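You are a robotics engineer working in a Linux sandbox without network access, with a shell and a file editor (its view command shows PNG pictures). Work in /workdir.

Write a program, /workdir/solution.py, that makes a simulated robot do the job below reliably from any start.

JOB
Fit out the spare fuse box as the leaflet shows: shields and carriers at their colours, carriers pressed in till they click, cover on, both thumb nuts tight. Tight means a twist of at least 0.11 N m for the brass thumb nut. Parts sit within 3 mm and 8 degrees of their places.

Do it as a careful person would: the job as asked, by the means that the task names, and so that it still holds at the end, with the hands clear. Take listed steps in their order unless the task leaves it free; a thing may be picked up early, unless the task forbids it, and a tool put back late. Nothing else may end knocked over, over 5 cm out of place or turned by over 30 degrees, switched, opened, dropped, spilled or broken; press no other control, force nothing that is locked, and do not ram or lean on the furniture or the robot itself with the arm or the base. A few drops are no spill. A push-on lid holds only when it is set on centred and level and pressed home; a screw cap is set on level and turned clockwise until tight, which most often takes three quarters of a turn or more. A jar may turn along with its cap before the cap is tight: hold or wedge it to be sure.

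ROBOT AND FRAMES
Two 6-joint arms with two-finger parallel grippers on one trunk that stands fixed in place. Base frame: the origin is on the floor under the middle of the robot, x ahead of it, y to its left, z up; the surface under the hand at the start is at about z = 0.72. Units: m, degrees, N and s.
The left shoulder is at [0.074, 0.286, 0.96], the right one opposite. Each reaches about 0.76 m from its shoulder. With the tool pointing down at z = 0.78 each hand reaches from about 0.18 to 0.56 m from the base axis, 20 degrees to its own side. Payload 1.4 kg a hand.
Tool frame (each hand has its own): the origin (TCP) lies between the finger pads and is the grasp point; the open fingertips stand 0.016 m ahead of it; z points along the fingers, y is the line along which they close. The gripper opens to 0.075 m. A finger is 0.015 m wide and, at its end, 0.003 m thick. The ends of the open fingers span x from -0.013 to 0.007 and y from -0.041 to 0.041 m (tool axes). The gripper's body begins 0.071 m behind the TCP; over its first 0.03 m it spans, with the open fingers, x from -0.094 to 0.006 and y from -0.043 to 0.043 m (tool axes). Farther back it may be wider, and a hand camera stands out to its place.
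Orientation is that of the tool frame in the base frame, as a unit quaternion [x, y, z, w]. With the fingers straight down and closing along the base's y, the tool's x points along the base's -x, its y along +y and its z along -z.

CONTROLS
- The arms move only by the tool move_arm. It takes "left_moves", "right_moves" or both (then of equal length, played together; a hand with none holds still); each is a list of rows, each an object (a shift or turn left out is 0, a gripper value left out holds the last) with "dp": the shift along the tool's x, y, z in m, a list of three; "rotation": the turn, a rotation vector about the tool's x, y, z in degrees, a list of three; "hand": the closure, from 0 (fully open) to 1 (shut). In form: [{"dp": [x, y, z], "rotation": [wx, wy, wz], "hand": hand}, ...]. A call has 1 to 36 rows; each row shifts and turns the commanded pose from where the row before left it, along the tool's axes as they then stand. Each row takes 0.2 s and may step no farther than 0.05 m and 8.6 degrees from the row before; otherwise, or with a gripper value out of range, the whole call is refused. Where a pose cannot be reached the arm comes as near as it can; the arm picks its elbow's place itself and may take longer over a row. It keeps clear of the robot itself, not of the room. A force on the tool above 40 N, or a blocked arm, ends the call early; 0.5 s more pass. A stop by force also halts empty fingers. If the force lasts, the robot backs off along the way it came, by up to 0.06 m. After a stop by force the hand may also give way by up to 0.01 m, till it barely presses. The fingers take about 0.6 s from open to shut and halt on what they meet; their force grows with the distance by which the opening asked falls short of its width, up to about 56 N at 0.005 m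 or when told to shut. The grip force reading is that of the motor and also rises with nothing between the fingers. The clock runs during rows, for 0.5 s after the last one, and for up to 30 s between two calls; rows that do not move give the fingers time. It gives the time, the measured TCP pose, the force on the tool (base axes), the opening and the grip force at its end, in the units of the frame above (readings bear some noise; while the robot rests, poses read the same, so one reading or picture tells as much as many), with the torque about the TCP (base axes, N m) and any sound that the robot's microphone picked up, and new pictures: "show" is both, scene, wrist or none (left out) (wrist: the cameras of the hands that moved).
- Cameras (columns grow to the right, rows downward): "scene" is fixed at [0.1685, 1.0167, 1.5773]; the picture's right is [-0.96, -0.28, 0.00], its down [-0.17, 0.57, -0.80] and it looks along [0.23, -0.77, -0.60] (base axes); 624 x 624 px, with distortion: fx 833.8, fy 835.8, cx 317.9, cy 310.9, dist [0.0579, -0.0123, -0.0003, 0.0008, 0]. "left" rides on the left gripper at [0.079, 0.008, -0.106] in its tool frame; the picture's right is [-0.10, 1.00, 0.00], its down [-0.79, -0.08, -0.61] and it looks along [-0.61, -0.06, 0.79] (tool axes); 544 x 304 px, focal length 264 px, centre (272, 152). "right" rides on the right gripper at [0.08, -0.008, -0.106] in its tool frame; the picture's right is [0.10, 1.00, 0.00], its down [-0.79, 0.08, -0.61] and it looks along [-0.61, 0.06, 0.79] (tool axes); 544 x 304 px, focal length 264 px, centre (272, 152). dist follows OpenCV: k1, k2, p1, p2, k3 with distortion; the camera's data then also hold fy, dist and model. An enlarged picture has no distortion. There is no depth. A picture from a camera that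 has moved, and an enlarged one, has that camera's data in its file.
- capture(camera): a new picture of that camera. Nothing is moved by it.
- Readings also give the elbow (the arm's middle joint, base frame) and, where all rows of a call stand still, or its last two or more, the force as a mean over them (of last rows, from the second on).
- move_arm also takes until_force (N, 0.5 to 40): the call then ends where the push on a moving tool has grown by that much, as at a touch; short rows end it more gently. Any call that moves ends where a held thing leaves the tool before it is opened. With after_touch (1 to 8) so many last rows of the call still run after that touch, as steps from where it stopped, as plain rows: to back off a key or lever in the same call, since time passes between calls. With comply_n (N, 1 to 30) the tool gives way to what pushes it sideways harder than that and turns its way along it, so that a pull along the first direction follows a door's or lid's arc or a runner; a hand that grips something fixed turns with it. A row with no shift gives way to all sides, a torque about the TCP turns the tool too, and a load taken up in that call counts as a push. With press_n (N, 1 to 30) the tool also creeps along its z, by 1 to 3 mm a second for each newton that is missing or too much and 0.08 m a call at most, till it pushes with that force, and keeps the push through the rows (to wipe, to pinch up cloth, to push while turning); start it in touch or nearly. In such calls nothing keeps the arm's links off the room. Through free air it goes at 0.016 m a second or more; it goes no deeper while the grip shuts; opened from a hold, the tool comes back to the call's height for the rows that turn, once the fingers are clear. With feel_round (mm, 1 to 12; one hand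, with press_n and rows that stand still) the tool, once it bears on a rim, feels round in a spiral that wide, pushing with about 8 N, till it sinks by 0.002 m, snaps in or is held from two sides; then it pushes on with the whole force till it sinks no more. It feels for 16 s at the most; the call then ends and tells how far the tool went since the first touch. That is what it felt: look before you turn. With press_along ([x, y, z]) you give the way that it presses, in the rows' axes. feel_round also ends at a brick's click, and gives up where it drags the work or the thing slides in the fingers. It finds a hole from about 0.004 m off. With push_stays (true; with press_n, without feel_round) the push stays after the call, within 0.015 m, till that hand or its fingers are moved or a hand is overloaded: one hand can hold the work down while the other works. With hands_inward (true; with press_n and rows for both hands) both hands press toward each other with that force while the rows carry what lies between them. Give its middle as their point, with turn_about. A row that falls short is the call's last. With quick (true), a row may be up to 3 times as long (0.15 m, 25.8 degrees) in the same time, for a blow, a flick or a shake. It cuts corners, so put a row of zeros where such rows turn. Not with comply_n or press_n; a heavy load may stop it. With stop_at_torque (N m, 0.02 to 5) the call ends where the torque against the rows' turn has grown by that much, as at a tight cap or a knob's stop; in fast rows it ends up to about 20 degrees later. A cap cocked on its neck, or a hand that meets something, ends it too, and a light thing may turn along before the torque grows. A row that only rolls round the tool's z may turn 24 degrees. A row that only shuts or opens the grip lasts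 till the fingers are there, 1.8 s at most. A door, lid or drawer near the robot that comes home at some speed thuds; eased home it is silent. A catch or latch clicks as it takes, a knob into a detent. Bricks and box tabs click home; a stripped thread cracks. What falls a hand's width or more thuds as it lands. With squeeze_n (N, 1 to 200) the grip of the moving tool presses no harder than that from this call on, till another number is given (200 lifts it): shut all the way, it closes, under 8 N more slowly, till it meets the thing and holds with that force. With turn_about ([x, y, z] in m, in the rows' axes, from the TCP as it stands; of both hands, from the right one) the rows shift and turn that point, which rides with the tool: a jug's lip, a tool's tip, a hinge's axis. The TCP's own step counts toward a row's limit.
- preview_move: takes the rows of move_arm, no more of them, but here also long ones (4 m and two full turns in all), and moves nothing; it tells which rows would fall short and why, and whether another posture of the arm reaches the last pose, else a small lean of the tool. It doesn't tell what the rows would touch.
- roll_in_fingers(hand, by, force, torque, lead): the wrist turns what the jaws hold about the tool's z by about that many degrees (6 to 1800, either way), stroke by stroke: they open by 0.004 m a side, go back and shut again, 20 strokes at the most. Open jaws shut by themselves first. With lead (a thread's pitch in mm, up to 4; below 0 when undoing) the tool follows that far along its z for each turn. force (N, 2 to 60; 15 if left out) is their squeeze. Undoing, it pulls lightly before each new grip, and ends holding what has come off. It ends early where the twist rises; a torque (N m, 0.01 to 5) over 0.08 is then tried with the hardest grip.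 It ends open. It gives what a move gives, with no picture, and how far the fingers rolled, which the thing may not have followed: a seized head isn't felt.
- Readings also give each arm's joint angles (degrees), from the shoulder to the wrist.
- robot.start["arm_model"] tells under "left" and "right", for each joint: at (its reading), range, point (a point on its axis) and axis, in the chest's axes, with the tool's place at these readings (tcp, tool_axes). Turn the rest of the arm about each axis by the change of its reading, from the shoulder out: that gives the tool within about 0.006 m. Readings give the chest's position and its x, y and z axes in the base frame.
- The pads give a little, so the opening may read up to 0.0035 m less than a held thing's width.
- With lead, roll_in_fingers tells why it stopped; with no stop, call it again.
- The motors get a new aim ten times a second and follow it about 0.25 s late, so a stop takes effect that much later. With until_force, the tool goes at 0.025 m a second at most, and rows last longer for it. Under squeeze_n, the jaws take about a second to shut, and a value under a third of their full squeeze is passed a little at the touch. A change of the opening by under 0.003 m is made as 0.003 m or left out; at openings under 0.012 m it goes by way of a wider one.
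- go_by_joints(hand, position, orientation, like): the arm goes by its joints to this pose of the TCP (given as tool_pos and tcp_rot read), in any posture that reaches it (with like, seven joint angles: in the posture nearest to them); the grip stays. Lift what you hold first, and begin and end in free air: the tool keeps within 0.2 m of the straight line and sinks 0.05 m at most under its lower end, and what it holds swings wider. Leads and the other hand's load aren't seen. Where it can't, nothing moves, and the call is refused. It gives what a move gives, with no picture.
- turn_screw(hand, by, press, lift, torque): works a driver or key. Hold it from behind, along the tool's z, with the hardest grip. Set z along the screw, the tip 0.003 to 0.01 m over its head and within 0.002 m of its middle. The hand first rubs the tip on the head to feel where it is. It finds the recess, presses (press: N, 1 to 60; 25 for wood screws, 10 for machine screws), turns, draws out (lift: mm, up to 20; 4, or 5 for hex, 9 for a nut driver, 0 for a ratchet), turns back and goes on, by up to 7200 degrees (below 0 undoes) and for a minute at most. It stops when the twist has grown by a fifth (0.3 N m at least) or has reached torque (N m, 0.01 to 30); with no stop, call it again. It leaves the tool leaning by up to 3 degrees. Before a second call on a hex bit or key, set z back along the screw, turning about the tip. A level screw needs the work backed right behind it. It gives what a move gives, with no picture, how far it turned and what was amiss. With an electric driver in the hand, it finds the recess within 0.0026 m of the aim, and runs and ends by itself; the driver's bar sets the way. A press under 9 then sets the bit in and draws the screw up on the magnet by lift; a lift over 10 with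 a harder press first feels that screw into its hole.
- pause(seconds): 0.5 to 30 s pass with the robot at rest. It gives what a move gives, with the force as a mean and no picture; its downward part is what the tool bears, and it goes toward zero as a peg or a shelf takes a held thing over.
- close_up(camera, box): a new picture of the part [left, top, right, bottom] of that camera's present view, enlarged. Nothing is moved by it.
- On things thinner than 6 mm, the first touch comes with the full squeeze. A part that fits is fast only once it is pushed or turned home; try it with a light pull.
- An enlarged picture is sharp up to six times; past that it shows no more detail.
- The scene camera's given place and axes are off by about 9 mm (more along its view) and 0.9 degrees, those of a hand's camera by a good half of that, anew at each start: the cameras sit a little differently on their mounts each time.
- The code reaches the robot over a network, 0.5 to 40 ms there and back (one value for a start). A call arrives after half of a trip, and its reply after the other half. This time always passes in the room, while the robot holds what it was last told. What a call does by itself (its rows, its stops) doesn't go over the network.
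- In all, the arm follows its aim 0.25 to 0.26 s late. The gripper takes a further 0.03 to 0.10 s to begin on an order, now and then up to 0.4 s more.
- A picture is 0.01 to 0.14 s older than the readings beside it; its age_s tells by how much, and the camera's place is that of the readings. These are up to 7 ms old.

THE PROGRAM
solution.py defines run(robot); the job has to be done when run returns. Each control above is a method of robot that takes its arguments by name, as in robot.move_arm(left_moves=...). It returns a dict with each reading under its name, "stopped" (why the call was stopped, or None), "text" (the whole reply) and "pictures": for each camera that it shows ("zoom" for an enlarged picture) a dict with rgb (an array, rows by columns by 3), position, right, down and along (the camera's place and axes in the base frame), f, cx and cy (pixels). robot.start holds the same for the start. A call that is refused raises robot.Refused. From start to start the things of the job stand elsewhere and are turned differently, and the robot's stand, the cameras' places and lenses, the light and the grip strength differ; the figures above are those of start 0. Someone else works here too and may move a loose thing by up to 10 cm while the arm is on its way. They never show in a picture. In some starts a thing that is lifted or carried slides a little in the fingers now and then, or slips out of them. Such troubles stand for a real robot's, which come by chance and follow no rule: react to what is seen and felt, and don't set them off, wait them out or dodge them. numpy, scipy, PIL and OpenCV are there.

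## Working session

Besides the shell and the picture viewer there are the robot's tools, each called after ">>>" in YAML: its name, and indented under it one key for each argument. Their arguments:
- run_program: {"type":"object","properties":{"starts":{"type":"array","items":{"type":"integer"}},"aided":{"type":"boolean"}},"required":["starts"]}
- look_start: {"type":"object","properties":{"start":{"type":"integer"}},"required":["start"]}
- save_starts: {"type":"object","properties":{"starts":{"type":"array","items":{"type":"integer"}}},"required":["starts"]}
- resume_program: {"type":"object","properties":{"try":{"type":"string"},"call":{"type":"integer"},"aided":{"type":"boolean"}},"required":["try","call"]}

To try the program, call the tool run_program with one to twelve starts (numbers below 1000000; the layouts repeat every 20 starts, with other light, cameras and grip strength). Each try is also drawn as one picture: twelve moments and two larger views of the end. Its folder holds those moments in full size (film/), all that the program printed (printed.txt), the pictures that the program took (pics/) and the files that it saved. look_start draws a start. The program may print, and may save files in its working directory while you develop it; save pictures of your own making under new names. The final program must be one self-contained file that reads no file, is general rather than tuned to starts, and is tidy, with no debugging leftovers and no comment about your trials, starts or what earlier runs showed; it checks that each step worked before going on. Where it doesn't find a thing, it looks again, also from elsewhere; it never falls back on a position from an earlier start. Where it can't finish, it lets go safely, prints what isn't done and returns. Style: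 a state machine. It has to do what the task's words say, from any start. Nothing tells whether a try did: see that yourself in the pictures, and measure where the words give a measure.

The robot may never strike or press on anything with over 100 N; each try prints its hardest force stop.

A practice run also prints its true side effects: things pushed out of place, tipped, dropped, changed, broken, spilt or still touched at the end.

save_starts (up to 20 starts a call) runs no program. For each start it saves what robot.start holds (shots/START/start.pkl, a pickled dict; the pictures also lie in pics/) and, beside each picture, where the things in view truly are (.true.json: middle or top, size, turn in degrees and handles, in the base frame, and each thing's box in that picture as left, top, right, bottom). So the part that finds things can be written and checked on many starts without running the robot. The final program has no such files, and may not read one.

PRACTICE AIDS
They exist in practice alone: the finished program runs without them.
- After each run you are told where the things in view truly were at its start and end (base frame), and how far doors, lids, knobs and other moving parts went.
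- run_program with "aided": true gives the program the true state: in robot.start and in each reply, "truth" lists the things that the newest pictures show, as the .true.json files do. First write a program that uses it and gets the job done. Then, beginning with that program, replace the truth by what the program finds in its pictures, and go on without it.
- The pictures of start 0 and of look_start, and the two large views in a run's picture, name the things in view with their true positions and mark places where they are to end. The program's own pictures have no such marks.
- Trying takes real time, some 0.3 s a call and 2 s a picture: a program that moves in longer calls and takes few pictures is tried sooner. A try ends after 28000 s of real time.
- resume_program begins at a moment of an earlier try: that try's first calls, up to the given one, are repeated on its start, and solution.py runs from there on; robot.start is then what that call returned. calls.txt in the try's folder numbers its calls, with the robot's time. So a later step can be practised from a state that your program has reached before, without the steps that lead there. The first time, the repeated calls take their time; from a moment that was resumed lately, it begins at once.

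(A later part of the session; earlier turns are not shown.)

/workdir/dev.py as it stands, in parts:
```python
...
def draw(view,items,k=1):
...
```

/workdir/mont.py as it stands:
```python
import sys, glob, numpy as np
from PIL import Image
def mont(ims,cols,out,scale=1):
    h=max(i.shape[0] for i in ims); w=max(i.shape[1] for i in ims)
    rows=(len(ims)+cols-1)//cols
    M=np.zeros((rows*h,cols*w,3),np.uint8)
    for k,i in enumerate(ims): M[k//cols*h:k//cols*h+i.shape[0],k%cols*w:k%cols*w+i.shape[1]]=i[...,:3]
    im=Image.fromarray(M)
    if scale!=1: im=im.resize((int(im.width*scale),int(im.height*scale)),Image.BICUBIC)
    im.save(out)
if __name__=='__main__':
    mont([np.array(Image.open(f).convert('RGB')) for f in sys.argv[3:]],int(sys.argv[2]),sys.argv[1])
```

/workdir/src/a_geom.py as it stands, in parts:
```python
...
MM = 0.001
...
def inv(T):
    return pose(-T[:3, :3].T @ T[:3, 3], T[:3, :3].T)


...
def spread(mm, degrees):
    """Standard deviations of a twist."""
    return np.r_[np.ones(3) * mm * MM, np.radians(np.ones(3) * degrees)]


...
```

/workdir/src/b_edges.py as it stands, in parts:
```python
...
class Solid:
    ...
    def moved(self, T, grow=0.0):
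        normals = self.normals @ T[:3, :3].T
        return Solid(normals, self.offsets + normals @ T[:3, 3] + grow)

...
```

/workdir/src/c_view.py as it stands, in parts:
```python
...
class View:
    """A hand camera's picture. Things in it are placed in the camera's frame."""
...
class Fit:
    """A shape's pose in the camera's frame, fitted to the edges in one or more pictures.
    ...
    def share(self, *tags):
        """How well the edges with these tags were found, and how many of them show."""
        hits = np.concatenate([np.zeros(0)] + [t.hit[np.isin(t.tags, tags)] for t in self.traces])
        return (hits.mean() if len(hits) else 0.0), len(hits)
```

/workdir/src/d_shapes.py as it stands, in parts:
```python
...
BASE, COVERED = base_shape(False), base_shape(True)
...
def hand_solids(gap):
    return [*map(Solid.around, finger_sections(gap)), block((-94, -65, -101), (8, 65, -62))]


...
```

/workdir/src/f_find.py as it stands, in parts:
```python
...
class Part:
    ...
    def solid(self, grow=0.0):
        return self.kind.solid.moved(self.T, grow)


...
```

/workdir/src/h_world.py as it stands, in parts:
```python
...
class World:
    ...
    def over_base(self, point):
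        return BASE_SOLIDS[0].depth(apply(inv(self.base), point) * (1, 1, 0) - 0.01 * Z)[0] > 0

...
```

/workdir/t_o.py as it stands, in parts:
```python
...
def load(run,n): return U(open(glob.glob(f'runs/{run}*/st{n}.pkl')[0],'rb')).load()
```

```bash
cd /workdir && cat src/f_find.py src/g_plan.py
```

```text
# ---------------------------------------------------------------- finding things

def tints(rgb):
    """How strongly colours are blue, yellow, red and green."""
    r, g, b = np.moveaxis(rgb, -1, 0)
    top = rgb.max(-1) + 15
    return {'blue': (b - r) / top - 0.5 * np.maximum(g - b, 0) / top,
            'yellow': (np.minimum(r, g) - b - np.abs(r - g)) / top,
            'red': (r - np.maximum(g, b) - 2 * np.maximum(g - b, 0)) / top,
            'green': (g - np.maximum(r, b)) / top * 1.5}


def blobs(field, levels, smallest=12):
    """Outlines of the patches in which a field passes each of the levels."""
    for level in levels:
        mask = cv2.morphologyEx((field > level).astype(np.uint8), cv2.MORPH_OPEN, np.ones((3, 3)))
        for outline in cv2.findContours(mask, cv2.RETR_EXTERNAL, cv2.CHAIN_APPROX_SIMPLE)[0]:
            if cv2.contourArea(outline) >= smallest:
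                yield cv2.convexHull(outline)[:, 0].astype(np.float32)


def centroid(outline):
    m = cv2.moments(outline)
    return np.array([m['m10'], m['m01']]) / m['m00']


def on_level(view, camera, uv, z):
    """Where the rays through pixels meet the level z."""
    rays = view.rays(uv) @ camera[:3, :3].T
    return camera[:3, 3] + rays * (z - camera[2, 3]) / np.minimum(rays[..., 2:], -0.02)


def label_places():
    return np.array([(-45.85, way_y(way), 0) for way in range(6)]) * MM


def labels_agree(view, T, hiders):
    """Whether the coloured labels that show have their ways' colours, with the base at T."""
    votes = []
    for place, colour in zip(label_places(), WAYS):
        C = apply(T, place + np.array([(x, y, 0) for x in (-4.6, 4.6) for y in (-8, 0, 8)]) * MM)
        uv = view.project(C)
        free = view.inside(uv) & (C[:, 2] > 0.02)
        for solid in hiders:
            free &= ~solid.hides(np.zeros(3), C)
        if free.sum() >= 3 and colour != 'white':
            tint = tints(np.median(view.colours(uv[free]), axis=0))
            votes.append(max(tint, key=tint.get) == colour and tint[colour] > 0.06)
    return sum(votes) >= 2 and sum(votes) > 0.6 * len(votes)


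def find_base(view, camera, hiders, doubt):
    """The base's fit, from its row of coloured labels; `doubt` is that of the camera's pose."""
    spots = []
    for colour, field in tints(view.blurred(0.8)).items():
        for outline in blobs(field, (0.15, 0.3)):
            area = cv2.contourArea(on_level(view, camera, outline, PLATE)[:, :2].astype(np.float32))
            if 90 < area / MM ** 2 < 450:
                spots.append((WAYS.index(colour), on_level(view, camera, centroid(outline), PLATE)))
    places, guesses = label_places(), []
    for (i, a), (j, b) in itertools.combinations(sorted(spots, key=lambda s: s[0]), 2):
        if i < j and 0.8 < norm(b - a) / norm(places[j] - places[i]) < 1.25:
            R = rot(Z, np.degrees(np.arctan2(a[0] - b[0], b[1] - a[1])))
            T = pose((a + b) / 2 - R @ (places[i] + places[j]) / 2, R)
            backing = {k for k, p in spots if norm(apply(T, places[k]) - p) < 0.007}
            guesses.append((len(backing) + (j - i) / 10, T))
    fits = []
    for _, T in sorted(guesses, key=lambda g: -g[0])[:6]:
        guess = inv(camera) @ T
        rough = Fit([view], BASE, guess, doubt, hiders, reach=5, tags=('label',))
        fit = Fit([view], BASE, guess, doubt, hiders, reach=5, start=rough.T)
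        if fit.share('label')[0] > 0.5 and fit.score > 0.3 and labels_agree(view, fit.T, hiders):
            fits.append(fit)
    return max(fits, key=lambda fit: fit.score, default=None)


class Part:
    """A loose part: its sort, colour and pose, and how well it was seen."""

    def __init__(self, kind, colour, T, score=0.0):
        self.kind, self.colour, self.T, self.score = kind, colour, T, score
        self.misses, self.place = [], None

    def __str__(self):
        return f'{self.colour} {self.kind.name}'

    @property
    def middle(self):
        return apply(self.T, (self.kind.lo + self.kind.hi) / 2)

    @property
    def lying(self):
        return tilt_of(self.T) > 45

    def solid(self, grow=0.0):
        return self.kind.solid.moved(self.T, grow)


ON_SIDE = turn(X, 90)
RESTS = (   # a sort, its pose on a floor at z = 0, and the box in mm that shows as one patch
    (SHIELD, np.eye(4), (-24, -12, 0), (24, 12, 12)),
    (SHIELD, shift(z=0.012) @ ON_SIDE, (-24, -12, 0), (24, 12, 12)),
    (CARRIER, shift(z=0.019), (-22, -10, 14), (22, 10, 22)),
    (CARRIER, shift(z=0.019), (-22, -10, 0), (22, 10, 22)),
    (CARRIER, shift(z=0.010) @ ON_SIDE, (-22, -10, 14), (22, 10, 22)),
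    (CARRIER, shift(z=0.010) @ ON_SIDE, (-22, -10, 0), (22, 10, 22)),
    (COVER, np.eye(4), (-32, -117, 40), (32, 117, 41)),
    (NUT, np.eye(4), (-8.5, -8.5, 0), (8.5, 8.5, 12)))


def paleness(rgb):
    return rgb.min(-1) / (rgb.max(-1) + 1)


def colour_name(kind, rgb):
    """The name of a colour that this sort of part may have, or None."""
    r, g, b = rgb
    if kind is NUT:
        return 'brass' if paleness(rgb) < 0.65 and 0.66 * r < g < 0.98 * r and b < g and r > 50 else None
    tint = tints(rgb)
    best = max(tint, key=tint.get)
    if kind is not COVER and tint[best] > 0.2:
        return best
    if paleness(rgb) > 0.72 and rgb.max() > 140:
        return 'cream' if kind is COVER else 'white'
    return None


def colour_of(view, kind, T, hiders=()):
    """The colour of a part at T in the camera's frame; None unless its faces and marks look right."""
    faces = []
    for paint, normal, spots in kind.shape.faces:
        C = apply(T, spots)
        uv, facing = view.project(C), -unit(C.mean(0)) @ T[:3, :3] @ normal
        free = view.inside(uv)
        for solid in hiders:
            free &= ~solid.hides(np.zeros(3), C)
        if facing > 0.4 and free.mean() > 0.6:
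            faces.append((facing * free.sum(), paint, view.colours(uv[free])))
    painted = lambda name: [rgb for _, paint, rgb in sorted(faces, key=lambda f: -f[0]) if paint == name]
    if not painted('own'):
        return None
    own = np.median(painted('own')[0], axis=0)
    even = lambda rgb: np.mean(norm(rgb - np.median(rgb, axis=0)) < 0.3 * rgb.max() + 10) > 0.75
    marks = [np.sort(rgb.max(1))[:2].mean() < 0.75 * own.max() for rgb in painted('hole')]
    marks += [paleness(grey) > 0.6 and norm(grey - own) > 0.25 * own.max() and even(rgb)
              for rgb in painted('window') for grey in [np.median(rgb, axis=0)]]
    marks = marks or [np.median(paleness(rgb)) > 0.65 and np.median(rgb) > 130 and even(rgb)
                      for rgb in painted('pale')[:1]]
    if not (marks and all(marks) and even(painted('own')[0])):
        return None
    name = colour_name(kind, own)
    shaded = [colour_name(kind, np.median(rgb, axis=0)) for rgb in painted('own')[1:] + painted('hole')]
    return 'yellow' if name == 'white' and shaded.count('yellow') > len(shaded) / 2 else name


def convincing(fit):
    """Whether both a part's outline and its smaller marks were found."""
    body, count = fit.share('body')
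    return count >= 25 and body > 0.55 and fit.score > 0.64 and fit.share('mark', 'blade')[0] > 0.45


def outline_of(view, kind, T):
    return cv2.convexHull(view.project(apply(T, corners(kind.lo, kind.hi))).astype(np.float32))


def stands_out(view, kind, T):
    """Whether a pale part at T is paler than what lies around it."""
    outline = outline_of(view, kind, T).round().astype(np.int32)
    masks = [cv2.fillConvexPoly(np.zeros((view.height, view.width), np.uint8), outline, 1)]
    masks += [cv2.dilate(masks[0], np.ones((size, size))) for size in (7, 11)]
    light = view.blurred(0.7).min(-1)
    return np.percentile(light[masks[2] > masks[1]], 75) < 0.78 * np.percentile(light[masks[0] > 0], 80)


def patch_guesses(view, camera, outline, rest, floor):
    """Poses in which a resting part would show as this patch, each with its overlap."""
    kind, stance, lo, hi = rest
    box = apply(stance, corners(lo, hi) * MM)
    middle, area, back = box.mean(0), cv2.contourArea(outline), inv(camera)
    spot = on_level(view, camera, centroid(outline), floor + middle[2])
    if not (0.2 < spot[0] < 0.73 and abs(spot[1]) < 0.72):
        return []
    guesses = []
    for yaw in [0] if kind is NUT else range(0, 180, 3 if kind is COVER else 9):
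        T = pose(spot, rot(Z, yaw)) @ pose(-middle)
        shown = cv2.convexHull(view.project(apply(back @ T, box)).astype(np.float32))[:, 0]
        size = cv2.contourArea(shown)
        if not 0.3 < area / size < 2.2:
            return []
        common = cv2.intersectConvexConvex(shown, outline)[0]
        guesses.append((common / (size + area - common), yaw))
    overlap, yaw = max(guesses)
    ways = (0, 180) if kind is CARRIER and tilt_of(stance) > 45 else (0,)
    slides = (0, -0.02, 0.02, -0.04, 0.04) if kind is COVER else (0,)
    return [(overlap, pose(spot, rot(Z, yaw + way)) @ shift(y=slide) @ pose(-middle) @ stance)
            for way in ways for slide in slides]


def find_parts(view, camera, hiders, floor=TRAY - 0.001):
    """All loose parts that a picture shows resting on about that level."""
    rgb = view.blurred(0.7)
    fields = [(field, (0.2, 0.35), (SHIELD, CARRIER)) for field in tints(rgb).values()]
    fields.append((rgb.min(-1), range(120, 245, 20), (SHIELD, CARRIER, COVER, NUT)))
    fields.append(((rgb[..., 1] - rgb[..., 2]) / (rgb.max(-1) + 15), (0.15, 0.3, 0.42), (NUT,)))
    guesses = []
    for field, levels, kinds in fields:
        for outline in blobs(field, levels, 60):
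            for rest in RESTS:
                if rest[0] in kinds:
                    guesses += [(overlap, rest[0], T) for overlap, T in
                                patch_guesses(view, camera, outline, rest, floor) if overlap > 0.5]
    tried, found = [], []
    for _, kind, T in sorted(guesses, key=lambda g: -g[0]):
        if any(k is kind and norm((T - U)[:3, 3]) < 0.004 and abs(T[:3, 0] @ U[:3, 0]) > 0.97
               and T[:3, 2] @ U[:3, 2] > 0.9 for k, U in tried):
            continue
        tried.append((kind, T))
        fit = Fit([view], kind.shape, inv(camera) @ T, resting_doubt(kind, T), hiders, reach=3.5,
                  search=10 if kind is COVER else 5)
        if convincing(fit):
            colour = colour_of(view, kind, fit.T, hiders)
            if colour in ('white', 'cream') and not stands_out(view, kind, fit.T):
                colour = None
            if colour or kind is CARRIER:
                found.append((Part(kind, colour, camera @ fit.T, fit.score), outline_of(view, kind, fit.T)))
    kept = []
    for part, outline in sorted(found, key=lambda f: -f[0].score - 0.05 * bool(f[0].colour)):
        if all(cv2.intersectConvexConvex(outline, other)[0] < 0.5 * min(map(cv2.contourArea, (outline, other)))
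               for _, other in kept):
            kept.append((part, outline))
    return [part for part, _ in kept if part.colour]


def resting_doubt(kind, T):
    """How a resting part may differ from a guess: along the floor much, off it little."""
    up = np.abs(T[2, :3]) > 0.7
    return np.r_[np.where(up, 3 * MM, 10 * MM), np.radians(np.where(up & (kind is not NUT), 10, 1))]


# ---------------------------------------------------------------- choosing a grip

SPARE = 0.012           # the fingers come down this much wider than a part
LET_GO = 0.005          # and open by this much to leave it


def clearance(T, gap, solids):
    """The least distance from the hand at T to these bodies and to the trays' floor."""
    P = apply(T, hand_points(round(gap / MM)))
    near = (solid for solid in solids if solid.depth(T[:3, 3]) > -0.2)
    return min([P[:, 2].min() - TRAY + 0.002] + [-solid.depth(P).max() for solid in near])


class Grip:
    """A way to hold a part: the tool's pose in the part's frame, and the width between the pads."""

    def __init__(self, part, yaw, lean, aside=0.0):
        self.yaw, self.lean, self.aside = yaw, lean, aside
        level = flat(0, 0, 0, np.degrees(np.arctan2(part.T[1, 0], part.T[0, 0])) + yaw)
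        stance = np.eye(4) if part.kind is NUT else pose(R=(inv(level) @ part.T)[:3, :3].round())
        box = apply(stance, part.kind.handle)
        if part.lying:
            box = apply(stance, corners(part.kind.lo, part.kind.hi))
        lo, hi = box.min(0), box.max(0)
        hand = hand_pose((0, 0, 0), 0, lean)
        tips = apply(hand, (FINGERTIP, HEEL))
        bottom = lo[2] + (0.004 + abs(aside) / 2) * part.lying
        middle = (lo + hi) / 2 - 0.6 * tips[0] - 0.4 * tips[1]
        hand[:3, 3] = middle[0] + aside, middle[1], bottom - tips[:, 2].min()
        self.T = inv(stance) @ hand
        if part.kind is NUT:
            self.T = turn(Z, yaw) @ self.T
        self.width, self.depth = hi[1] - lo[1], hi[2] - bottom

    @property
    def cost(self):
        """Grips across the short way of a part, with a little lean, hold best."""
        return abs(self.lean - 10) / 25 + abs(self.width - 0.02) * 30 + abs(self.aside) * 200


TURNING = shift(z=-0.0004) @ Grip(Part(NUT, 'brass', np.eye(4)), 0, 0).T     # the hand over a nut's seat


def grips_for(part):
    yaws = range(0, 360, {COVER: 180, NUT: 30}.get(part.kind, 90))
    leans, asides = (-30, -20, -10, 0, 10, 20, 28, 35), (0,)
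    if part.lying:
        leans, asides = (-38, *leans, 42), (0, 0.006, -0.006)
    grips = [Grip(part, *choice) for choice in itertools.product(yaws, leans, asides)]
    return [grip for grip in grips if grip.width + SPARE < OPEN]


def strain(arm, T, gap, solids):
    """How hard it is to work at a tool pose and above it; infinite where it can't be done."""
    room = arm.room(T) if T[2, 2] < -0.72 else 0
    if room > 3.5:
        room = min(room, arm.room(shift(z=0.085) @ T) + 1)
    free = clearance(T, gap, solids) / MM if room > 3.5 else -9
    if free < -2:
        return np.inf
    return max(0, 14 - room) / 5 + max(0, 4 - free) / 2 + max(0, 1 - free) * 4 + abs(heading_of(T)) / 200


class Plan:
    """An arm, its grip on a part, and where and how it leaves the part."""

    def __init__(self, cost=np.inf, arm=None, part=None, grip=None, goal=None, side=0, spin=0):
        self.cost, self.arm, self.part, self.grip = cost, arm, part, grip
        self.goal, self.side, self.spin = goal, side, turn(Z, spin)


class Planner:
    """Finds the easiest way to take one part to a goal."""

    def __init__(self, arms, part, solids):
        self.arms, self.part, self.solids, self.known = arms, part, solids, {}
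        self.grips = sorted(grips_for(part), key=lambda grip: grip.cost)

    def pick_cost(self, arm, grip):
        part = self.part
        if (arm, grip) not in self.known:
            blades = [blade.moved(part.T) for blade in BLADES if part.kind is CARRIER and part.lying]
            self.known[arm, grip] = (grip.cost + 3 * part.misses.count((arm.side, grip.yaw))
                                     + strain(arm, part.T @ grip.T, grip.width + SPARE, self.solids + blades))
        return self.known[arm, grip]

    def plan(self, goal, world, limit=np.inf):
        """The best plan to a goal; it has no arm if none costs less than the limit."""
        best, entries = Plan(limit), goal.entries(world)
        spins = range(0, 360, 30 if self.part.kind is NUT else 180)
        for grip, arm, side, spin in itertools.product(self.grips, self.arms, entries, spins):
            if grip.cost >= best.cost:
                continue
            cost = self.pick_cost(arm, grip) + goal.bother(grip, side)
            if cost < best.cost:
                cost += max(strain(arm, T @ turn(Z, spin) @ grip.T, grip.width + LET_GO, self.solids)
                            for T in entries[side])
            if cost < best.cost:
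                best = Plan(cost, arm, self.part, grip, goal, side, spin)
        return best
```

```bash
cd /workdir && cat src/d_shapes.py src/b_edges.py; cat devhooks.py; cat ed.py show.py lg.sh rs.sh t_o.py
```

```text
# ---------------------------------------------------------------- the kit

TABLE = 0.720           # heights in m
TRAY = TABLE + 0.004
PLATE = TABLE + 0.020
PITCH = 32.0            # between the base's ways, mm
STUD = 106.0            # from the middle of the ways to each stud, mm
WAYS = ('white', 'white', 'blue', 'yellow', 'red', 'green')     # counted from the main switch


def way_y(way):
    return (way - 2.5) * PITCH


def block(lo, hi):
    return Solid.box(np.array(lo) * MM, np.array(hi) * MM)


def base_shape(covered):
    """Origin on the plate amid the ways; x away from the labels, y away from the switch."""
    s = Shape(3.5)
    if covered:
        s.box((-32, -117, 0), (32, 117, 41), outline=False, tag='plate')
        s.box((-7, -24, 41), (7, 24, 53), outline=False, margin=2, tag='handle')
    for way in range(6):
        y = way_y(way)
        s.patch(-51.95, -39.75, y - 11.1, y + 11.1, 0.2, sign=-1, step=2, tag='label')
    s.box((-54.8, -173.3, -6), (54.8, 124.5, 0.2), outline=False, without=((2, -1),), solid=False,
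          tag='plate')
    s.patch(-27.45, 27.45, -95.45, 95.45, 4, tag='frame', step=5)
    s.patch(-24.6, 24.6, -92.55, 92.55, 4, tag='frame', step=5)
    for k in range(5):
        y = (k - 2) * PITCH
        for side in (-1, 1):
            s.line((-24.6, y + side * 3.5, 4), (24.6, y + side * 3.5, 4), side * Y, Z, tag='frame')
        s.solids.append(block((-24.5, y - 3.3, 0), (24.5, y + 3.3, 3.7)))
    for side in (-1, 1):
        s.patch(side * 14.05 - 2.1, side * 14.05 + 2.1, -85.8, 85.8, 0.2, tag='bus')
        s.rod(0, side * STUD, 1, 41, 2.85, step=2, tag='stud')
        s.rod(0, side * STUD, 42, 48, 2.85, step=1, tag='stud')
        s.ring(0, side * STUD, 50, 2, 10, tag='tip', margin=0)
        s.solids.append(block((-1.9, side * STUD - 1.9, 0), (1.9, side * STUD + 1.9, 49)))
    s.solids.append(block((-41, -168, 0), (41, -124, 26)))
    return s.done()


def shield_shape():
    s = Shape(2)
    s.box((-24, -12, 0), (24, 12, 12), outline=False, tag='body')
    for x in (-14, 14):
        s.patch(x - 2, x + 2, -4.75, 4.75, 12, step=1.2, margin=0.4, sign=1, tag='mark')
    s.paint('own', Z, (-20.5, -8, -3, 3, 8, 20.5), (-8.5, 0, 8.5), [12])
    for side in (-1, 1):
        s.paint('hole', Z, [side * 14], (-2.5, 0, 2.5), [12])
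        s.paint('own', side * Y, (-20, -10, 0, 10, 20), [side * 12], (4, 8))
        s.paint('own', side * X, [side * 24], (-8, 0, 8), (4, 8))
    return s.done()


def carrier_shape():
    s = Shape(2)
    s.box((-22, -10, 0), (22, 10, 14), 1.5, tag='body', without=((2, 1),))
    s.box((-22, -10, 14), (22, 10, 22), 1.5, tag='body', without=((2, -1),))
    s.patch(-12, 12, -2, 2, 22, step=1.5, margin=0.4, tag='mark')
    for side in (-1, 1):
        s.line((-20, side * 9.8, 14), (20, side * 9.8, 14), Z, side * Y, tag='seam')
        s.line((side * 21.8, -8, 14), (side * 21.8, 8, 14), Z, side * X, tag='seam')
        s.box((side * 14 - 1, -3.75, -18), (side * 14 + 1, 3.75, 0), without=((2, 1),), step=1.5,
              tag='blade')
        s.paint('own', side * Y, (-18, -12, -6, 0, 6, 12, 18), [side * 10], [17.6])
        s.paint('own', side * X, [side * 22], (-6, 0, 6), [17.6])
        s.paint('pale', side * Y, (-18, -9, 0, 9, 18), [side * 10], (5, 10.5))
        s.paint('pale', side * X, [side * 22], (-6, 0, 6), (5, 10.5))
    s.paint('own', Z, (-18, -12, -6, 0, 6, 12, 18), (-5.7, 5.7), [22])
    s.paint('window', Z, (-9, -4.5, 0, 4.5, 9), [0], [22])
    return s.done()


def cover_shape():
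    s = Shape(4)
    s.box((-32, -117, 0), (32, 117, 41), outline=False, tag='body')
    for side in (-1, 1):
        s.ring(0, side * STUD, 41, 3.65, 16, sign=1, tag='mark')
        s.paint('hole', Z, (-1, 0, 1), [side * STUD], [41])
        s.paint('own', Z, (-25, -12, 12, 25), side * np.array([45, 65, 85, 110]), [41])
    s.box((-7, -24, 41), (7, 24, 53), outline=False, margin=2, tag='handle')
    return s.done()


def nut_shape():
    s = Shape(1.5)
    s.ring(0, 0, 12, 9.45, 32, tag='body')
    s.ring(0, 0, 12, 3.4, 16, tag='mark')
    s.ring(0, 0, 1, 10, 32, face=-Z, wall=True, outline=True, tag='body')
    s.rod(0, 0, 1, 11, 10, step=0.9, tag='body')
    s.solids.append(block((-6.5, -6.5, 1.5), (6.5, 6.5, 11.5)))
    s.paint('own', Z, (-5.6, 5.6), (-3.6, 0, 3.6), [12])
    s.paint('own', Z, (-3.6, 0, 3.6), (-5.6, 5.6), [12])
    s.paint('hole', Z, (-0.8, 0.8), (-0.8, 0.8), [12])
    return s.done()


def rack_shape():
    s = Shape(3)
    s.box((-21.5, -92, -19), (21.5, 92, 0), outline=False, without=((2, -1),), tag='body')
    for x, out in ((-16, X), (-12, -X), (12, X), (16, -X)):
        s.line((x, -90, 0), (x, 90, 0), out, Z, sign=-1, tag='mark')
    return s.done()


class Kind:
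    """A sort of part: its edges, the box that its body fills and the one that is gripped, in mm."""

    def __init__(self, name, shape, body, handle=None):
        self.name, self.shape = name, shape
        self.lo, self.hi = np.array(body) * MM
        self.solid, self.handle = Solid.box(self.lo, self.hi), corners(*(handle or body)) * MM


BASE, COVERED = base_shape(False), base_shape(True)
SHIELD = Kind('shield', shield_shape(), ((-24, -12, 0), (24, 12, 12)), ((-24, -12, 5.8), (24, 12, 12)))
CARRIER = Kind('carrier', carrier_shape(), ((-22, -10, 0), (22, 10, 22)), ((-22, -10, 8), (22, 10, 22)))
COVER = Kind('cover', cover_shape(), ((-32, -117, 0), (32, 117, 41)), ((-7, -24, 43), (7, 24, 53)))
NUT = Kind('nut', nut_shape(), ((-10, -10, 0), (10, 10, 12)), ((-10, -10, 3.5), (10, 10, 12)))
RACK = Kind('rack', rack_shape(), ((-21.5, -92, -19), (21.5, 92, 0)))
BASE_SOLIDS = (block((-55, -174, -20), (55, 125, 0)), block((-28, -96, 0), (28, 96, 4)),
               block((-42, -170, 0), (42, -122, 34)), block((-3, STUD - 3, 0), (3, STUD + 3, 50)),
               block((-3, -STUD - 3, 0), (3, -STUD + 3, 50)))
BLADES = [block((x - 1, -3.75, -18), (x + 1, 3.75, 0)) for x in (-14, 14)]
LEAFLET = block((175, -190, -20), (400, 150, 300))      # room kept free behind the base


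# ---------------------------------------------------------------- the hand

OPEN = 0.075
FINGERTIP = np.array([6, 0, 15.5]) * MM     # the pads' corner on the camera's side
HEEL = np.array([-7.8, 0, 14]) * MM         # and on the other
FINGER = ((15.5, -7.8, 2.6), (-11.6, -29.5, 7.6), (-45, -57, 21.5), (-70, -70, 25))  # z, far x, thickness


def fingers_shape(gap):
    s = Shape(1.5)
    for side in (-1, 1):
        tip, end, near, kink, root, corner, heel, far = (
            (x, side * (y + gap / MM / 2), z) for x, y, z in (
                (6, 0.8, 15.5), (6, 2.3, 15.5), (6.15, 3.3, 12.3), (6.25, 7.6, -12.3),
                (6.35, 21.5, -45.7), (6, 0, 15.3), (-7.8, 0, 14), (-48.5, 1.6, -35.7)))
        s.line(tip, end, Z, X, sign=1, step=0.3, margin=0.2)
        s.line(near, kink, side * Y, X, sign=1)
        s.line(kink, root, side * Y, X, sign=1, step=2)
        s.line(corner, heel, Z, -side * Y, sign=1, step=1)
        s.line(heel, far, Z - X, -side * Y, sign=1, step=2.5)
    return s.done()


def finger_sections(gap):
    """The corners of each convex piece of the two fingers."""
    for side in (-1, 1):
        for pair in zip(FINGER, FINGER[1:]):
            yield np.array([(x * MM, side * (gap / 2 + y * MM), z * MM)
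                            for z, far, thick in pair for x in (far, 6.5) for y in (0, thick)])


def hand_solids(gap):
    return [*map(Solid.around, finger_sections(gap)), block((-94, -65, -101), (8, 65, -62))]


@functools.cache
def hand_points(gap_mm):
    """Points all over the fingers, the gripper's body and the camera."""
    z, far, thick = np.array(FINGER[::-1]).T
    points = [(x, side * (gap_mm / 2 + y), h)
              for h in 15.5 - np.arange(22) ** 1.46
              for x in np.linspace(np.interp(h, z, far), 6.5, int((25 - h) / 5) + 2)
              for y in (0, np.interp(h, z, thick)) for side in (-1, 1)]
    points += itertools.product(np.linspace(-94, 8, 9), np.linspace(-50, 50, 9), (-68, -105, -150))
    points += itertools.product((54, 79, 104), (-32, -16, 0, 16, 32), (-81, -106, -131))
    return np.array(points) * MM


# ---------------------------------------------------------------- edge models

class Solid:
    """A convex body, normals . x <= offsets, that hides what lies behind it."""

    def __init__(self, normals, offsets):
        self.normals, self.offsets = np.array(normals, float), np.array(offsets, float)

    @staticmethod
    def box(lo, hi):
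        return Solid(np.r_[np.eye(3), -np.eye(3)], np.r_[hi, np.negative(lo)])

    @staticmethod
    def around(points):
        planes = np.unique(ConvexHull(points).equations.round(6), axis=0)
        return Solid(planes[:, :3], -planes[:, 3])

    def moved(self, T, grow=0.0):
        normals = self.normals @ T[:3, :3].T
        return Solid(normals, self.offsets + normals @ T[:3, 3] + grow)

    def hides(self, eye, P):
        gap = self.offsets - self.normals @ eye
        rate = (P - eye) @ self.normals.T
        with np.errstate(divide='ignore', invalid='ignore'):
            at = gap / rate
        enter = np.where(rate < 0, at, 0).max(1)
        leave = np.where(rate >= 0, at, 1).min(1)
        return np.maximum(enter, 0) < np.minimum(leave, 1)

    def depth(self, P):
        """How far points lie inside; below 0 outside."""
        return (self.offsets[:, None] - self.normals @ np.atleast_2d(P).T).min(0)


class Shape:
    """A thing's edges as sample points, in its own frame. Lengths are given in mm.

    Each sample has a place, a direction, an outward side, the normals of the two faces that
    meet there, a rounding radius, and whether it is darker (-1) or brighter (1) outside.
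    """

    def __init__(self, step):
        self.step, self.rows, self.tags, self.solids, self.faces = step, [], [], [], []

    def paint(self, paint, normal, xs, ys, zs):
        """Spots on one face that all show the same paint."""
        self.faces.append((paint, normal, np.array(list(itertools.product(xs, ys, zs))) * MM))

    def line(self, a, b, out, face, other=None, radius=0, outline=False, sign=0, tag='',
             margin=0.6, step=None):
        a, b = np.array(a, float), np.array(b, float)
        length = np.linalg.norm(b - a)
        along, inner = (b - a) / length, max(length - 2 * margin, 0)
        n = max(1, round(inner / (step or self.step)))
        for s in (length - inner) / 2 + (np.arange(n) + 0.5) * inner / n:
            self.rows.append(np.r_[(a + s * along) * MM, along, out, face,
                                   face if other is None else other, radius * MM, outline, sign])
            self.tags.append(tag)

    def patch(self, x0, x1, y0, y1, z, face=Z, **kw):
        """A rectangle drawn on a level face."""
        for x, out in ((x0, -X), (x1, X)):
            self.line((x, y0, z), (x, y1, z), out, face, **kw)
        for y, out in ((y0, -Y), (y1, Y)):
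            self.line((x0, y, z), (x1, y, z), out, face, **kw)

    def ring(self, x, y, z, r, n, face=Z, wall=False, **kw):
        for a in (np.arange(n) + 0.5) * 2 * np.pi / n:
            out, along = np.array([np.cos(a), np.sin(a), 0]), np.array([-np.sin(a), np.cos(a), 0])
            p = np.array([x, y, z]) + r * out
            self.line(p - along / 9, p + along / 9, out + face * wall, face,
                      out if wall else face, **kw)

    def box(self, lo, hi, radius=0, outline=True, solid=True, without=(), **kw):
        """A box with rounded edges; `without` names faces whose edges are left out."""
        lo, hi = np.array(lo, float), np.array(hi, float)
        ends = {-1: lo + radius, 1: hi - radius}
        for k in range(3):
            i, j = (k + 1) % 3, (k + 2) % 3
            for si in (-1, 1):
                for sj in (-1, 1):
                    if (i, si) in without or (j, sj) in without:
                        continue
                    a, b = ends[-1].copy(), ends[1].copy()
                    a[i] = b[i] = ends[si][i]
                    a[j] = b[j] = ends[sj][j]
                    f, g = si * np.eye(3)[i], sj * np.eye(3)[j]
                    self.line(a, b, f + g, f, g, radius, outline, **kw)
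        if solid:
            inset = 0.3 + 0.35 * radius
            self.solids.append(Solid.box((lo + inset) * MM, (hi - inset) * MM))

    def rod(self, x, y, z0, z1, r, **kw):
        self.box((x - r, y - r, z0 - r), (x + r, y + r, z1 + r), r, solid=False,
                 without=((2, -1), (2, 1)), **kw)

    def done(self):
        a = np.array(self.rows)
        self.P, self.along, self.out, self.face, self.other = (a[:, k:k + 3] for k in range(0, 15, 3))
        self.radius, self.outline, self.sign = a[:, 15], a[:, 16] > 0, a[:, 17]
        self.tags = np.array(self.tags)
        return self

    def seen_from(self, eye, hiders=()):
        """The samples that show from this place, and where on their roundings they lie."""
        ray = unit(eye - self.P)
        a, b = dots(ray, self.face), dots(ray, self.other)
        shows = np.maximum(a, b) > 0.03
        shows &= ~self.outline | (np.minimum(a, b) <= 0.03)
        k = np.flatnonzero(shows)
        side = unit(np.cross(self.along[k], ray[k]))
        side *= np.where(dots(side, self.out[k]) < 0, -1, 1)[:, None]
        P = self.P[k] + side * self.radius[k, None]
        free = np.ones(len(k), bool)
        for solid in (*self.solids, *hiders):
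            free &= ~solid.hides(eye, P)
        return k[free], P[free], side[free]




import pickle as _pk, time as _time
np.set_printoptions(precision=2, suppress=True, linewidth=220)
_out = open('log.txt', 'w'); _LOG = []
def P(*a): print(*a, file=_out, flush=True)
_look = Arm.look
def _look2(self, around=None, zoom=2):
    v = _look(self, around, zoom); v.n = len(_LOG)
    _LOG.append(dict(side=self.side, pic=dict(rgb=v.rgb, f=v.f, cx=v.cx + .5, cy=v.cy + .5), camera=self.camera, mount=self.mount, gap=self.gap, q=self.q, zoom=around is not None, truth=self.reply.get('truth')))
    return v
Arm.look = _look2
_cal = Arm.calibrate
def _cal2(self, base, fit):
    e = untwist(inv(base) @ self.camera @ fit.T) / spread(1, 1); _cal(self, base, fit)
    if len(self.sightings) < 8 or np.abs(e[:3]).max() > 3: P(' cal', self.side[0], f'{fit.score:.2f}', 'innov', e, 'off', self.offsets, self.stand[:2] * 1000)
Arm.calibrate = _cal2
_MOV = []
_led = Arm.led
def _led2(self, path): self._p = np.array(path)[1:]; return _led(self, path)
Arm.led = _led2
_move = Arm.move
def _move2(self, *g, **k):
    q0, a0 = self.q.copy(), self.aim.copy(); _move(self, *g, **k)
    _MOV.append(dict(side=self.side, q0=q0, a0=a0, path=self._p, aim=self.aim.copy(), q=self.q.copy(), k=k, J=self.forward(self.q)[1]))
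Arm.move = _move2
def _dump(): _pk.dump(_LOG, open('log.pkl', 'wb')); _pk.dump(_MOV, open('mov.pkl', 'wb'))

class _Proxy:
    def __init__(self, robot, n): self._r, self.n, self.start, self.Refused = robot, n, robot.start, robot.Refused
    def __getattr__(self, k):
        f = getattr(self._r, k)
        def g(**kw):
            self.n += 1; return f(**kw)
        return g
def _pickler(f, robot):
    class K(_pk.Pickler):
        def persistent_id(self, o):
            if o is robot: return 'robot'
            if isinstance(o, Kind): return o.name.upper()
            if isinstance(o, type) and globals().get(o.__name__) is o: return o.__name__
    return K(f)
def _save(job):
    r = job.left.robot
    for a in job.arms: a.wide.blurs = {}
    job.__dict__.pop('prepare', None)
    with open(f'st{r.n}.pkl', 'wb') as f: _pickler(f, r).dump(job)
    P('@ call', r.n)
_choose = Job.choose
def choose(self): _save(self); return _choose(self)
Job.choose = choose
_RESUME = None
def run(robot):
    if _RESUME:
        r = _Proxy(robot, _RESUME[1])
        class U(_pk.Unpickler):
            def persistent_load(self, k): return r if k == 'robot' else globals()[k]
        job = U(open('/workdir/runs/%s/st%d.pkl' % _RESUME, 'rb')).load()
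        job.prepare = job.choose
    else:
        job = Job(_Proxy(robot, 0))
    try: _prep(job); job.run()
    finally: _dump()
def _prep(job): pass
def sub(f,a,b,n=1):
    f='src/'+[x for x in __import__('os').listdir('src') if x[0]==f][0]
    s=open(f).read(); assert a in s,(f,a); open(f,'w').write(s.replace(a,b) if n==0 else s.replace(a,b,n))
def cut(f,a,b,new):
    f='src/'+[x for x in __import__('os').listdir('src') if x[0]==f][0]
    s=open(f).read(); i=s.index(a); j=s.index(b,i) if b else len(s); open(f,'w').write(s[:i]+new+s[j:])
from dev import *
import sys
L=pickle.load(open(glob.glob(f'runs/{sys.argv[1]}*/log.pkl')[0],'rb')); idx=[int(a) for a in sys.argv[3:]]
print(len(L))
ims=[cv2.resize(L[i]['pic']['rgb'],(544,304),interpolation=cv2.INTER_AREA) for i in idx]
mont(ims,int(sys.argv[2]),'v/a.png')
#!/bin/bash
grep -v -e ' cal ' -e '^\[' -e '   see' -e '   base 0.[78]. 1' -e '   gap' -e '   off' -e '^#' runs/$1*/log.txt | awk '!/ held/ || !/held 0.[78]. \[ ?-?0\.[0-9 ]* +-?0\.[0-9 ]* +-?0\./' | cut -c1-${2:-170}
#!/bin/bash
# rs.sh RUN CALL [extra files]: build for resuming
echo "_RESUME=('$1',$2)" > xr.py; r=$1; shift; shift; python3 build.py devhooks.py xr.py "$@"
from dev import *
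def P(*a): print(*a)
exec(source())
class U(pickle.Unpickler):
    def persistent_load(self, k): return None if k == 'robot' else globals()[k]
def load(run,n): return U(open(glob.glob(f'runs/{run}*/st{n}.pkl')[0],'rb')).load()
```

```bash
cd /workdir && ls runs | tail -8; ls runs/038_start13; grep -n -e '!!' -e '==' runs/038_start13/log.txt | tail -50; tail -60 runs/038_start13/log.txt | cut -c1-170; cat dev.py
```

```text
033_start0
034_start0
035_start0
036_start0
037_start0
038_start11
038_start13
038_start4
calls.txt
film
film.png
log.pkl
log.txt
mov.pkl
pics
printed.txt
solution.py
st127.pkl
st159.pkl
st185.pkl
st211.pkl
st250.pkl
st282.pkl
st291.pkl
st41.pkl
st70.pkl
st96.pkl
18:== white shield -> white shield in way 1 left 0.5 0 10 1
49:== white shield -> white shield in way 2 left 0.5 0 10 1
77:== blue shield -> blue shield in way 3 left 0.7 0 10 1
110:== green shield -> green shield in way 6 left 0.6 0 10 -1
144:== red shield -> red shield in way 5 left 0.5 0 10 -1
172:== yellow shield -> yellow shield in way 4 left 1.7 270 10 -1
200:== green carrier -> white carrier in way 2 right 2.8 0 35 -1
219:!! the base is not clearly seen
224:!! the base is not clearly seen
229:!! the base is not clearly seen
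235:== green carrier -> white carrier in way 2 right 3.4 0 35 -1
248:!! the base is not clearly seen
253:!! the base is not clearly seen
258:!! the base is not clearly seen
264:== green carrier -> white carrier in way 2 right 3.4 0 35 -1
273:== green carrier -> white carrier in way 2 right 3.4 0 35 -1
289:!! the base is not clearly seen
297:!! the base is not clearly seen
   off [-0.73 -2.68 50.36]
   see green carrier 0.67 [-0.92  0.47  0.34  0.05 -0.2  -0.28]
   off [ 1.71 -1.22 20.59]
   see green carrier 0.66 [-1.19  0.5   0.31  0.57  0.11  0.61]
   off [ 0.38 -0.73 -0.05]
   gap 0.019 0.02 49.7
   held 0.72 [ 0.32  0.4  -0.27 -0.33  0.38  0.46]
# fit 350.7
   held 0.71 [ 0.85  0.13 -0.32  0.29 -0.17  0.15]
   base 0.49 2 425 [ 0.28  0.34  0.51  0.21 -0.69  0.95]
!! the base is not clearly seen
# recover 355.8
# fit 359.1
   held 0.72 [ 0.    0.   -0.02 -0.03 -0.05  0.02]
   base 0.49 2 420 [ 1.47  0.14 -0.13  0.72 -1.15  1.47]
!! the base is not clearly seen
# recover 361.1
# fit 364.4
   held 0.71 [ 0.2   0.03 -0.07  0.04  0.    0.12]
   base 0.47 2 446 [-7.87  6.11 -0.21 -0.57  0.83 -0.86]
!! the base is not clearly seen
# recover 366.4
# fit 369.7
# check 383.7
# choose 387.7
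@ call 282
== green carrier -> white carrier in way 2 right 3.4 0 35 -1
# pick 387.7
   see green carrier 0.80 [ 1.81  1.64 -0.72 -0.72 -0.64 -0.8 ]
   off [-1.29 -2.68 51.12]
   see green carrier 0.66 [-0.67  0.46  0.29 -0.   -0.09 -0.08]
   off [ 0.78 -0.54 19.91]
   see green carrier 0.64 [-1.09  0.16  0.1  -0.06  0.08  0.08]
# choose 401.6
@ call 291
== green carrier -> white carrier in way 2 right 3.4 0 35 -1
# pick 401.6
   see green carrier 0.81 [ 0.53 -1.28 -1.16 -0.5  -0.25 -0.12]
   off [ 0.05  2.18 50.7 ]
   see green carrier 0.69 [-0.13 -0.25 -1.11 -0.71 -0.52 -0.57]
   off [ 0.07 -0.18 20.87]
   see green carrier 0.65 [-0.69  2.64  0.27  0.29 -0.35  0.27]
   off [-0.59 -2.97 -0.51]
   gap 0.0194 0.02 50.2
   held 0.74 [ 0.17  0.56 -0.17  0.41  0.48  0.71]
# fit 415.9
   held 0.73 [ 0.58  0.11 -0.2   0.24 -0.14  0.07]
   base 0.52 2 398 [ 1.19  0.82 -0.21  0.91 -1.08  1.43]
  blade hover [-7.    1.66 16.88] [11.19  1.21 -1.79]
   held 0.73 [-0.05 -0.07  0.01 -0.18  0.03 -0.  ]
   base 0.48 2 525 [-0.52 -2.02  0.64 -1.19  1.05 -1.81]
!! the base is not clearly seen
# recover 423.3
# fit 426.6
   held 0.71 [ 0.12  0.03 -0.04  0.11  0.15  0.06]
   base 0.50 2 465 [-0.36 -0.68 -0.71 -0.5  -0.72 -1.08]
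  blade hover [-4.56  0.36 13.84] [12.2   1.54  0.99]
   held 0.73 [ 0.26 -0.07 -0.13 -0.26 -0.33 -0.02]
   base 0.47 2 487 [-1.49  0.25 -0.19 -0.49  2.15  0.47]
!! the base is not clearly seen
import glob, pickle, numpy as np, cv2
from mont import mont
np.set_printoptions(precision=2,suppress=True,linewidth=200)
def source(parts=None):
    return ''.join(open(f).read() for f in sorted(glob.glob('/workdir/src/*.py')) if parts is None or f.split('/')[-1][0] in parts)
def draw(view,items,k=1):
    im=cv2.resize(view.rgb,None,fx=k,fy=k,interpolation=cv2.INTER_CUBIC)
    for tr in items:
        hit=getattr(tr,'hit',np.ones(len(tr.k)))
        for p,h in zip(tr.uv,hit):
            q=((p+.5)*k-.5)*16
            cv2.circle(im,(int(q[0]),int(q[1])),16,(0,255,255) if h>.5 else (255,0,255),-1,cv2.LINE_AA,4)
    return im
```

```bash
cd /workdir && cat > t_b.py <<'EOF'
from t_o import *
import sys
run=sys.argv[1]; L=pickle.load(open(f'runs/{run}/log.pkl','rb'))
print(len(L))
job=load(run,int(sys.argv[2])); w=job.world
ims=[]
for i in map(int,sys.argv[3:]):
    e=L[i]; arm=job.left if e['side']=='left' else job.right
    v=View(e['pic']); cam=e['camera']
    hid=[s.moved(inv(e['mount']),0.5*MM) for s in hand_solids(e['gap'])]+[p.solid(0.0003).moved(inv(cam)) for p in w.parts if w.over_base(p.middle)]
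    f=Fit([v],BASE,inv(cam)@w.base,spread(6,1),hid,reach=3)
    print(i,f.score,f.count,{t:f.share(t) for t in ('label','plate','frame','bus','stud','tip')})
    ims.append(cv2.resize(draw(v,f.traces,1088/v.width),(1088,608)))
mont(ims,1,'v/a.png')
EOF
python3 t_b.py 038_start13 291 -1 -2
```

```text
153
-1 0.4573653260306114 366 {'label': (np.float64(0.3380170803414104), 53), 'plate': (np.float64(0.3950493036397634), 92), 'frame': (np.float64(0.41562447210533854), 110), 'bus': (0.0, 0), 'stud': (np.float64(0.653949047690445), 91), 'tip': (np.float64(0.39541064314165186), 20)}
-2 0.4600388061711455 146 {'label': (0.0, 0), 'plate': (np.float64(0.3086222195966026), 56), 'frame': (np.float64(0.5021532910231175), 32), 'bus': (0.0, 0), 'stud': (np.float64(0.6091853346937425), 48), 'tip': (np.float64(0.45730200255381115), 10)}
```

View /workdir/v/a.png

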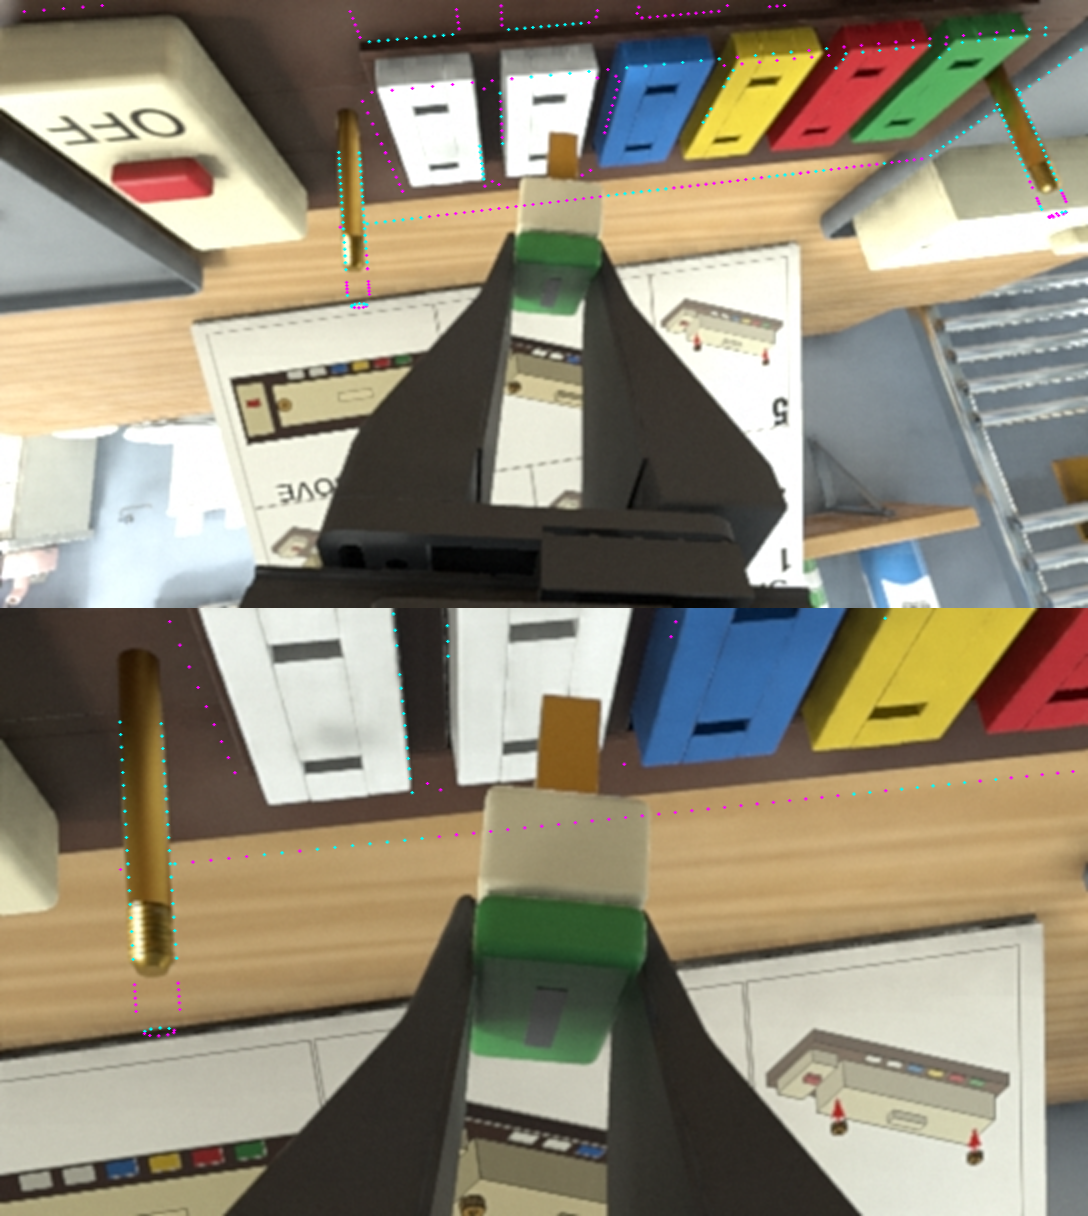

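```bash
cd /workdir && sed -n 196,232p runs/038_start13/log.txt | cut -c1-150; grep -n -e '!!' -e '==' runs/038_start11/log.txt | tail -50; tail -70 runs/038_start11/log.txt | cut -c1-170
```

```text
   base 0.74 3 571 [ 1.57  1.64  0.51 -0.01  0.78  0.03]
  sits yellow shield 0.85 0.85 [-0.18 -0.71 -0.08 -0.08 -0.   -0.22] [-0.01 -1.28 -1.04 -0.74 -0.73  0.09]
# choose 270.4
@ call 211
== green carrier -> white carrier in way 2 right 2.8 0 35 -1
# pick 270.4
   see green carrier 0.80 [-1.84  0.33 -0.71 -2.06 -0.35 -0.21]
   off [-0.59 -1.63 50.16]
   see green carrier 0.69 [-0.94 -0.1   0.46 -0.27  0.01  0.08]
   off [ 0.43 -0.74 20.33]
   see green carrier 0.65 [-1.65  0.37  0.52  0.65  1.1   0.44]
   off [ 1.34 -0.64 -0.73]
   gap 0.019 0.02 50.1
   held 0.75 [ 1.42  0.34 -0.7  -0.11 -0.65  0.51]
# fit 290.9
   held 0.71 [0.69 0.09 0.04 0.26 0.86 0.19]
   base 0.52 2 517 [-2.57 -0.08  3.54  0.61  1.29 -0.2 ]
  blade hover [-2.63  1.13 12.73] [11.21 -0.04  0.52]
   held 0.70 [-0.03 -0.   -0.   -0.04 -0.07 -0.02]
   base 0.51 2 478 [-0.12 -0.52  1.02 -0.27  1.01 -0.35]
  blade hover [-2.83 -0.05  7.17] [12.37 -1.23  0.49]
   held 0.73 [ 0.16 -0.02 -0.3  -0.22 -1.11 -0.05]
   base 0.42 2 516 [ 0.07 -1.84  0.49  0.31  1.83 -0.01]
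!! the base is not clearly seen
# recover 302.8
# fit 306.1
   held 0.73 [-0.65 -0.02  0.43  0.23  0.99 -0.09]
   base 0.48 2 391 [-11.03   7.44   1.68  -0.85   0.5   -1.25]
!! the base is not clearly seen
# recover 307.8
# fit 311.2
   held 0.70 [-0.02  0.   -0.21 -0.09 -0.68 -0.05]
   base 0.48 2 408 [ 0.77  0.32 -0.92  0.42 -1.59  0.98]
!! the base is not clearly seen
# recover 313.1
# fit 316.5
# check 330.3
20:== white shield -> white shield in way 1 left 0.5 0 10 1
55:== white shield -> white shield in way 2 left 0.5 0 10 1
83:== blue shield -> blue shield in way 3 left 0.8 0 10 1
114:== green shield -> green shield in way 6 left 1.2 0 10 -1
145:== red shield -> red shield in way 5 left 0.5 0 10 -1
151:== red shield -> red shield in way 5 left 1.2 0 10 -1
182:== yellow shield -> yellow shield in way 4 left 2.5 90 10 1
211:!! the yellow shield in way 4 does not sit well
215:== yellow shield -> yellow shield in way 4 left 2.7 270 10 1
247:!! the yellow shield in way 4 does not sit well
251:== yellow shield -> yellow shield in way 4 left 2.7 90 10 1
299:== green carrier -> white carrier in way 2 right 3.4 0 35 -1
328:== green carrier -> green carrier in way 6 left 1.2 0 28 -1
362:== red carrier -> white carrier in way 2 right 2.4 0 35 -1
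394:== red carrier -> red carrier in way 5 left 0.6 0 20 -1
428:== yellow carrier -> white carrier in way 2 right 3.4 0 35 -1
457:== yellow carrier -> yellow carrier in way 4 left 0.6 0 20 -1
491:== blue carrier -> white carrier in way 2 right 2.4 0 35 -1
524:== blue carrier -> blue carrier in way 3 left 0.6 0 20 -1
558:== white carrier -> white carrier in way 2 right 1.5 0 35 -1
591:== white carrier -> white carrier in way 1 right 2.7 270 28 -1
624:== cream cover -> cream cover left 1.7 0 28 0
649:== brass nut -> brass nut right 4.3 0 28 0
662:!! the fingers missed the brass nut
666:== brass nut -> brass nut right 4.0 30 28 0
685:== brass nut -> brass nut left 3.0 0 20 0
772:== brass nut -> brass nut right 3.7 0 20 0
800:!! the nut is not on its stud
997:!! no part is seen for the brass nut
1002:!! no part is seen for the brass nut
1007:!! no part is seen for the brass nut
1012:!! no part is seen for the brass nut
1017:!! no part is seen for the brass nut
1022:!! no part is seen for the brass nut
1027:!! no part is seen for the brass nut
# choose 1466.9
@ call 944
# search 1466.9
   rack? white carrier 0.2380427293287789 256
# choose 1470.7
@ call 946
# search 1470.7
   rack? white carrier 0.0 0
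# choose 1475.0
@ call 948
# search 1475.0
   rack? white carrier 0.5129415169932212 180
# choose 1478.3
@ call 950
# search 1478.3
   rack? white carrier 0.0 0
# choose 1482.5
@ call 952
# search 1482.5
   rack? white carrier 0.0 0
# choose 1486.2
@ call 954
# search 1486.2
   rack? white carrier 0.0 0
# choose 1490.4
@ call 956
# search 1490.4
   rack? white carrier 0.0 0
# choose 1494.1
@ call 958
# search 1494.1
   rack? white carrier 0.2965291854013 408
# choose 1498.9
@ call 960
# search 1498.9
   rack? white carrier 0.33845425686016084 196
# choose 1502.6
@ call 962
# search 1502.6
!! no part is seen for the brass nut
# recover 1502.6
# choose 1506.5
@ call 964
# search 1506.5
!! no part is seen for the brass nut
# recover 1506.5
# choose 1510.0
@ call 966
# search 1510.0
!! no part is seen for the brass nut
# recover 1510.0
# choose 1513.2
@ call 968
# search 1513.2
!! no part is seen for the brass nut
# recover 1513.2
# choose 1516.6
@ call 970
# search 1516.6
!! no part is seen for the brass nut
# recover 1516.6
# choose 1520.3
@ call 972
# search 1520.3
!! no part is seen for the brass nut
# recover 1520.3
# choose 1523.5
@ call 974
# search 1523.5
!! no part is seen for the brass nut
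```

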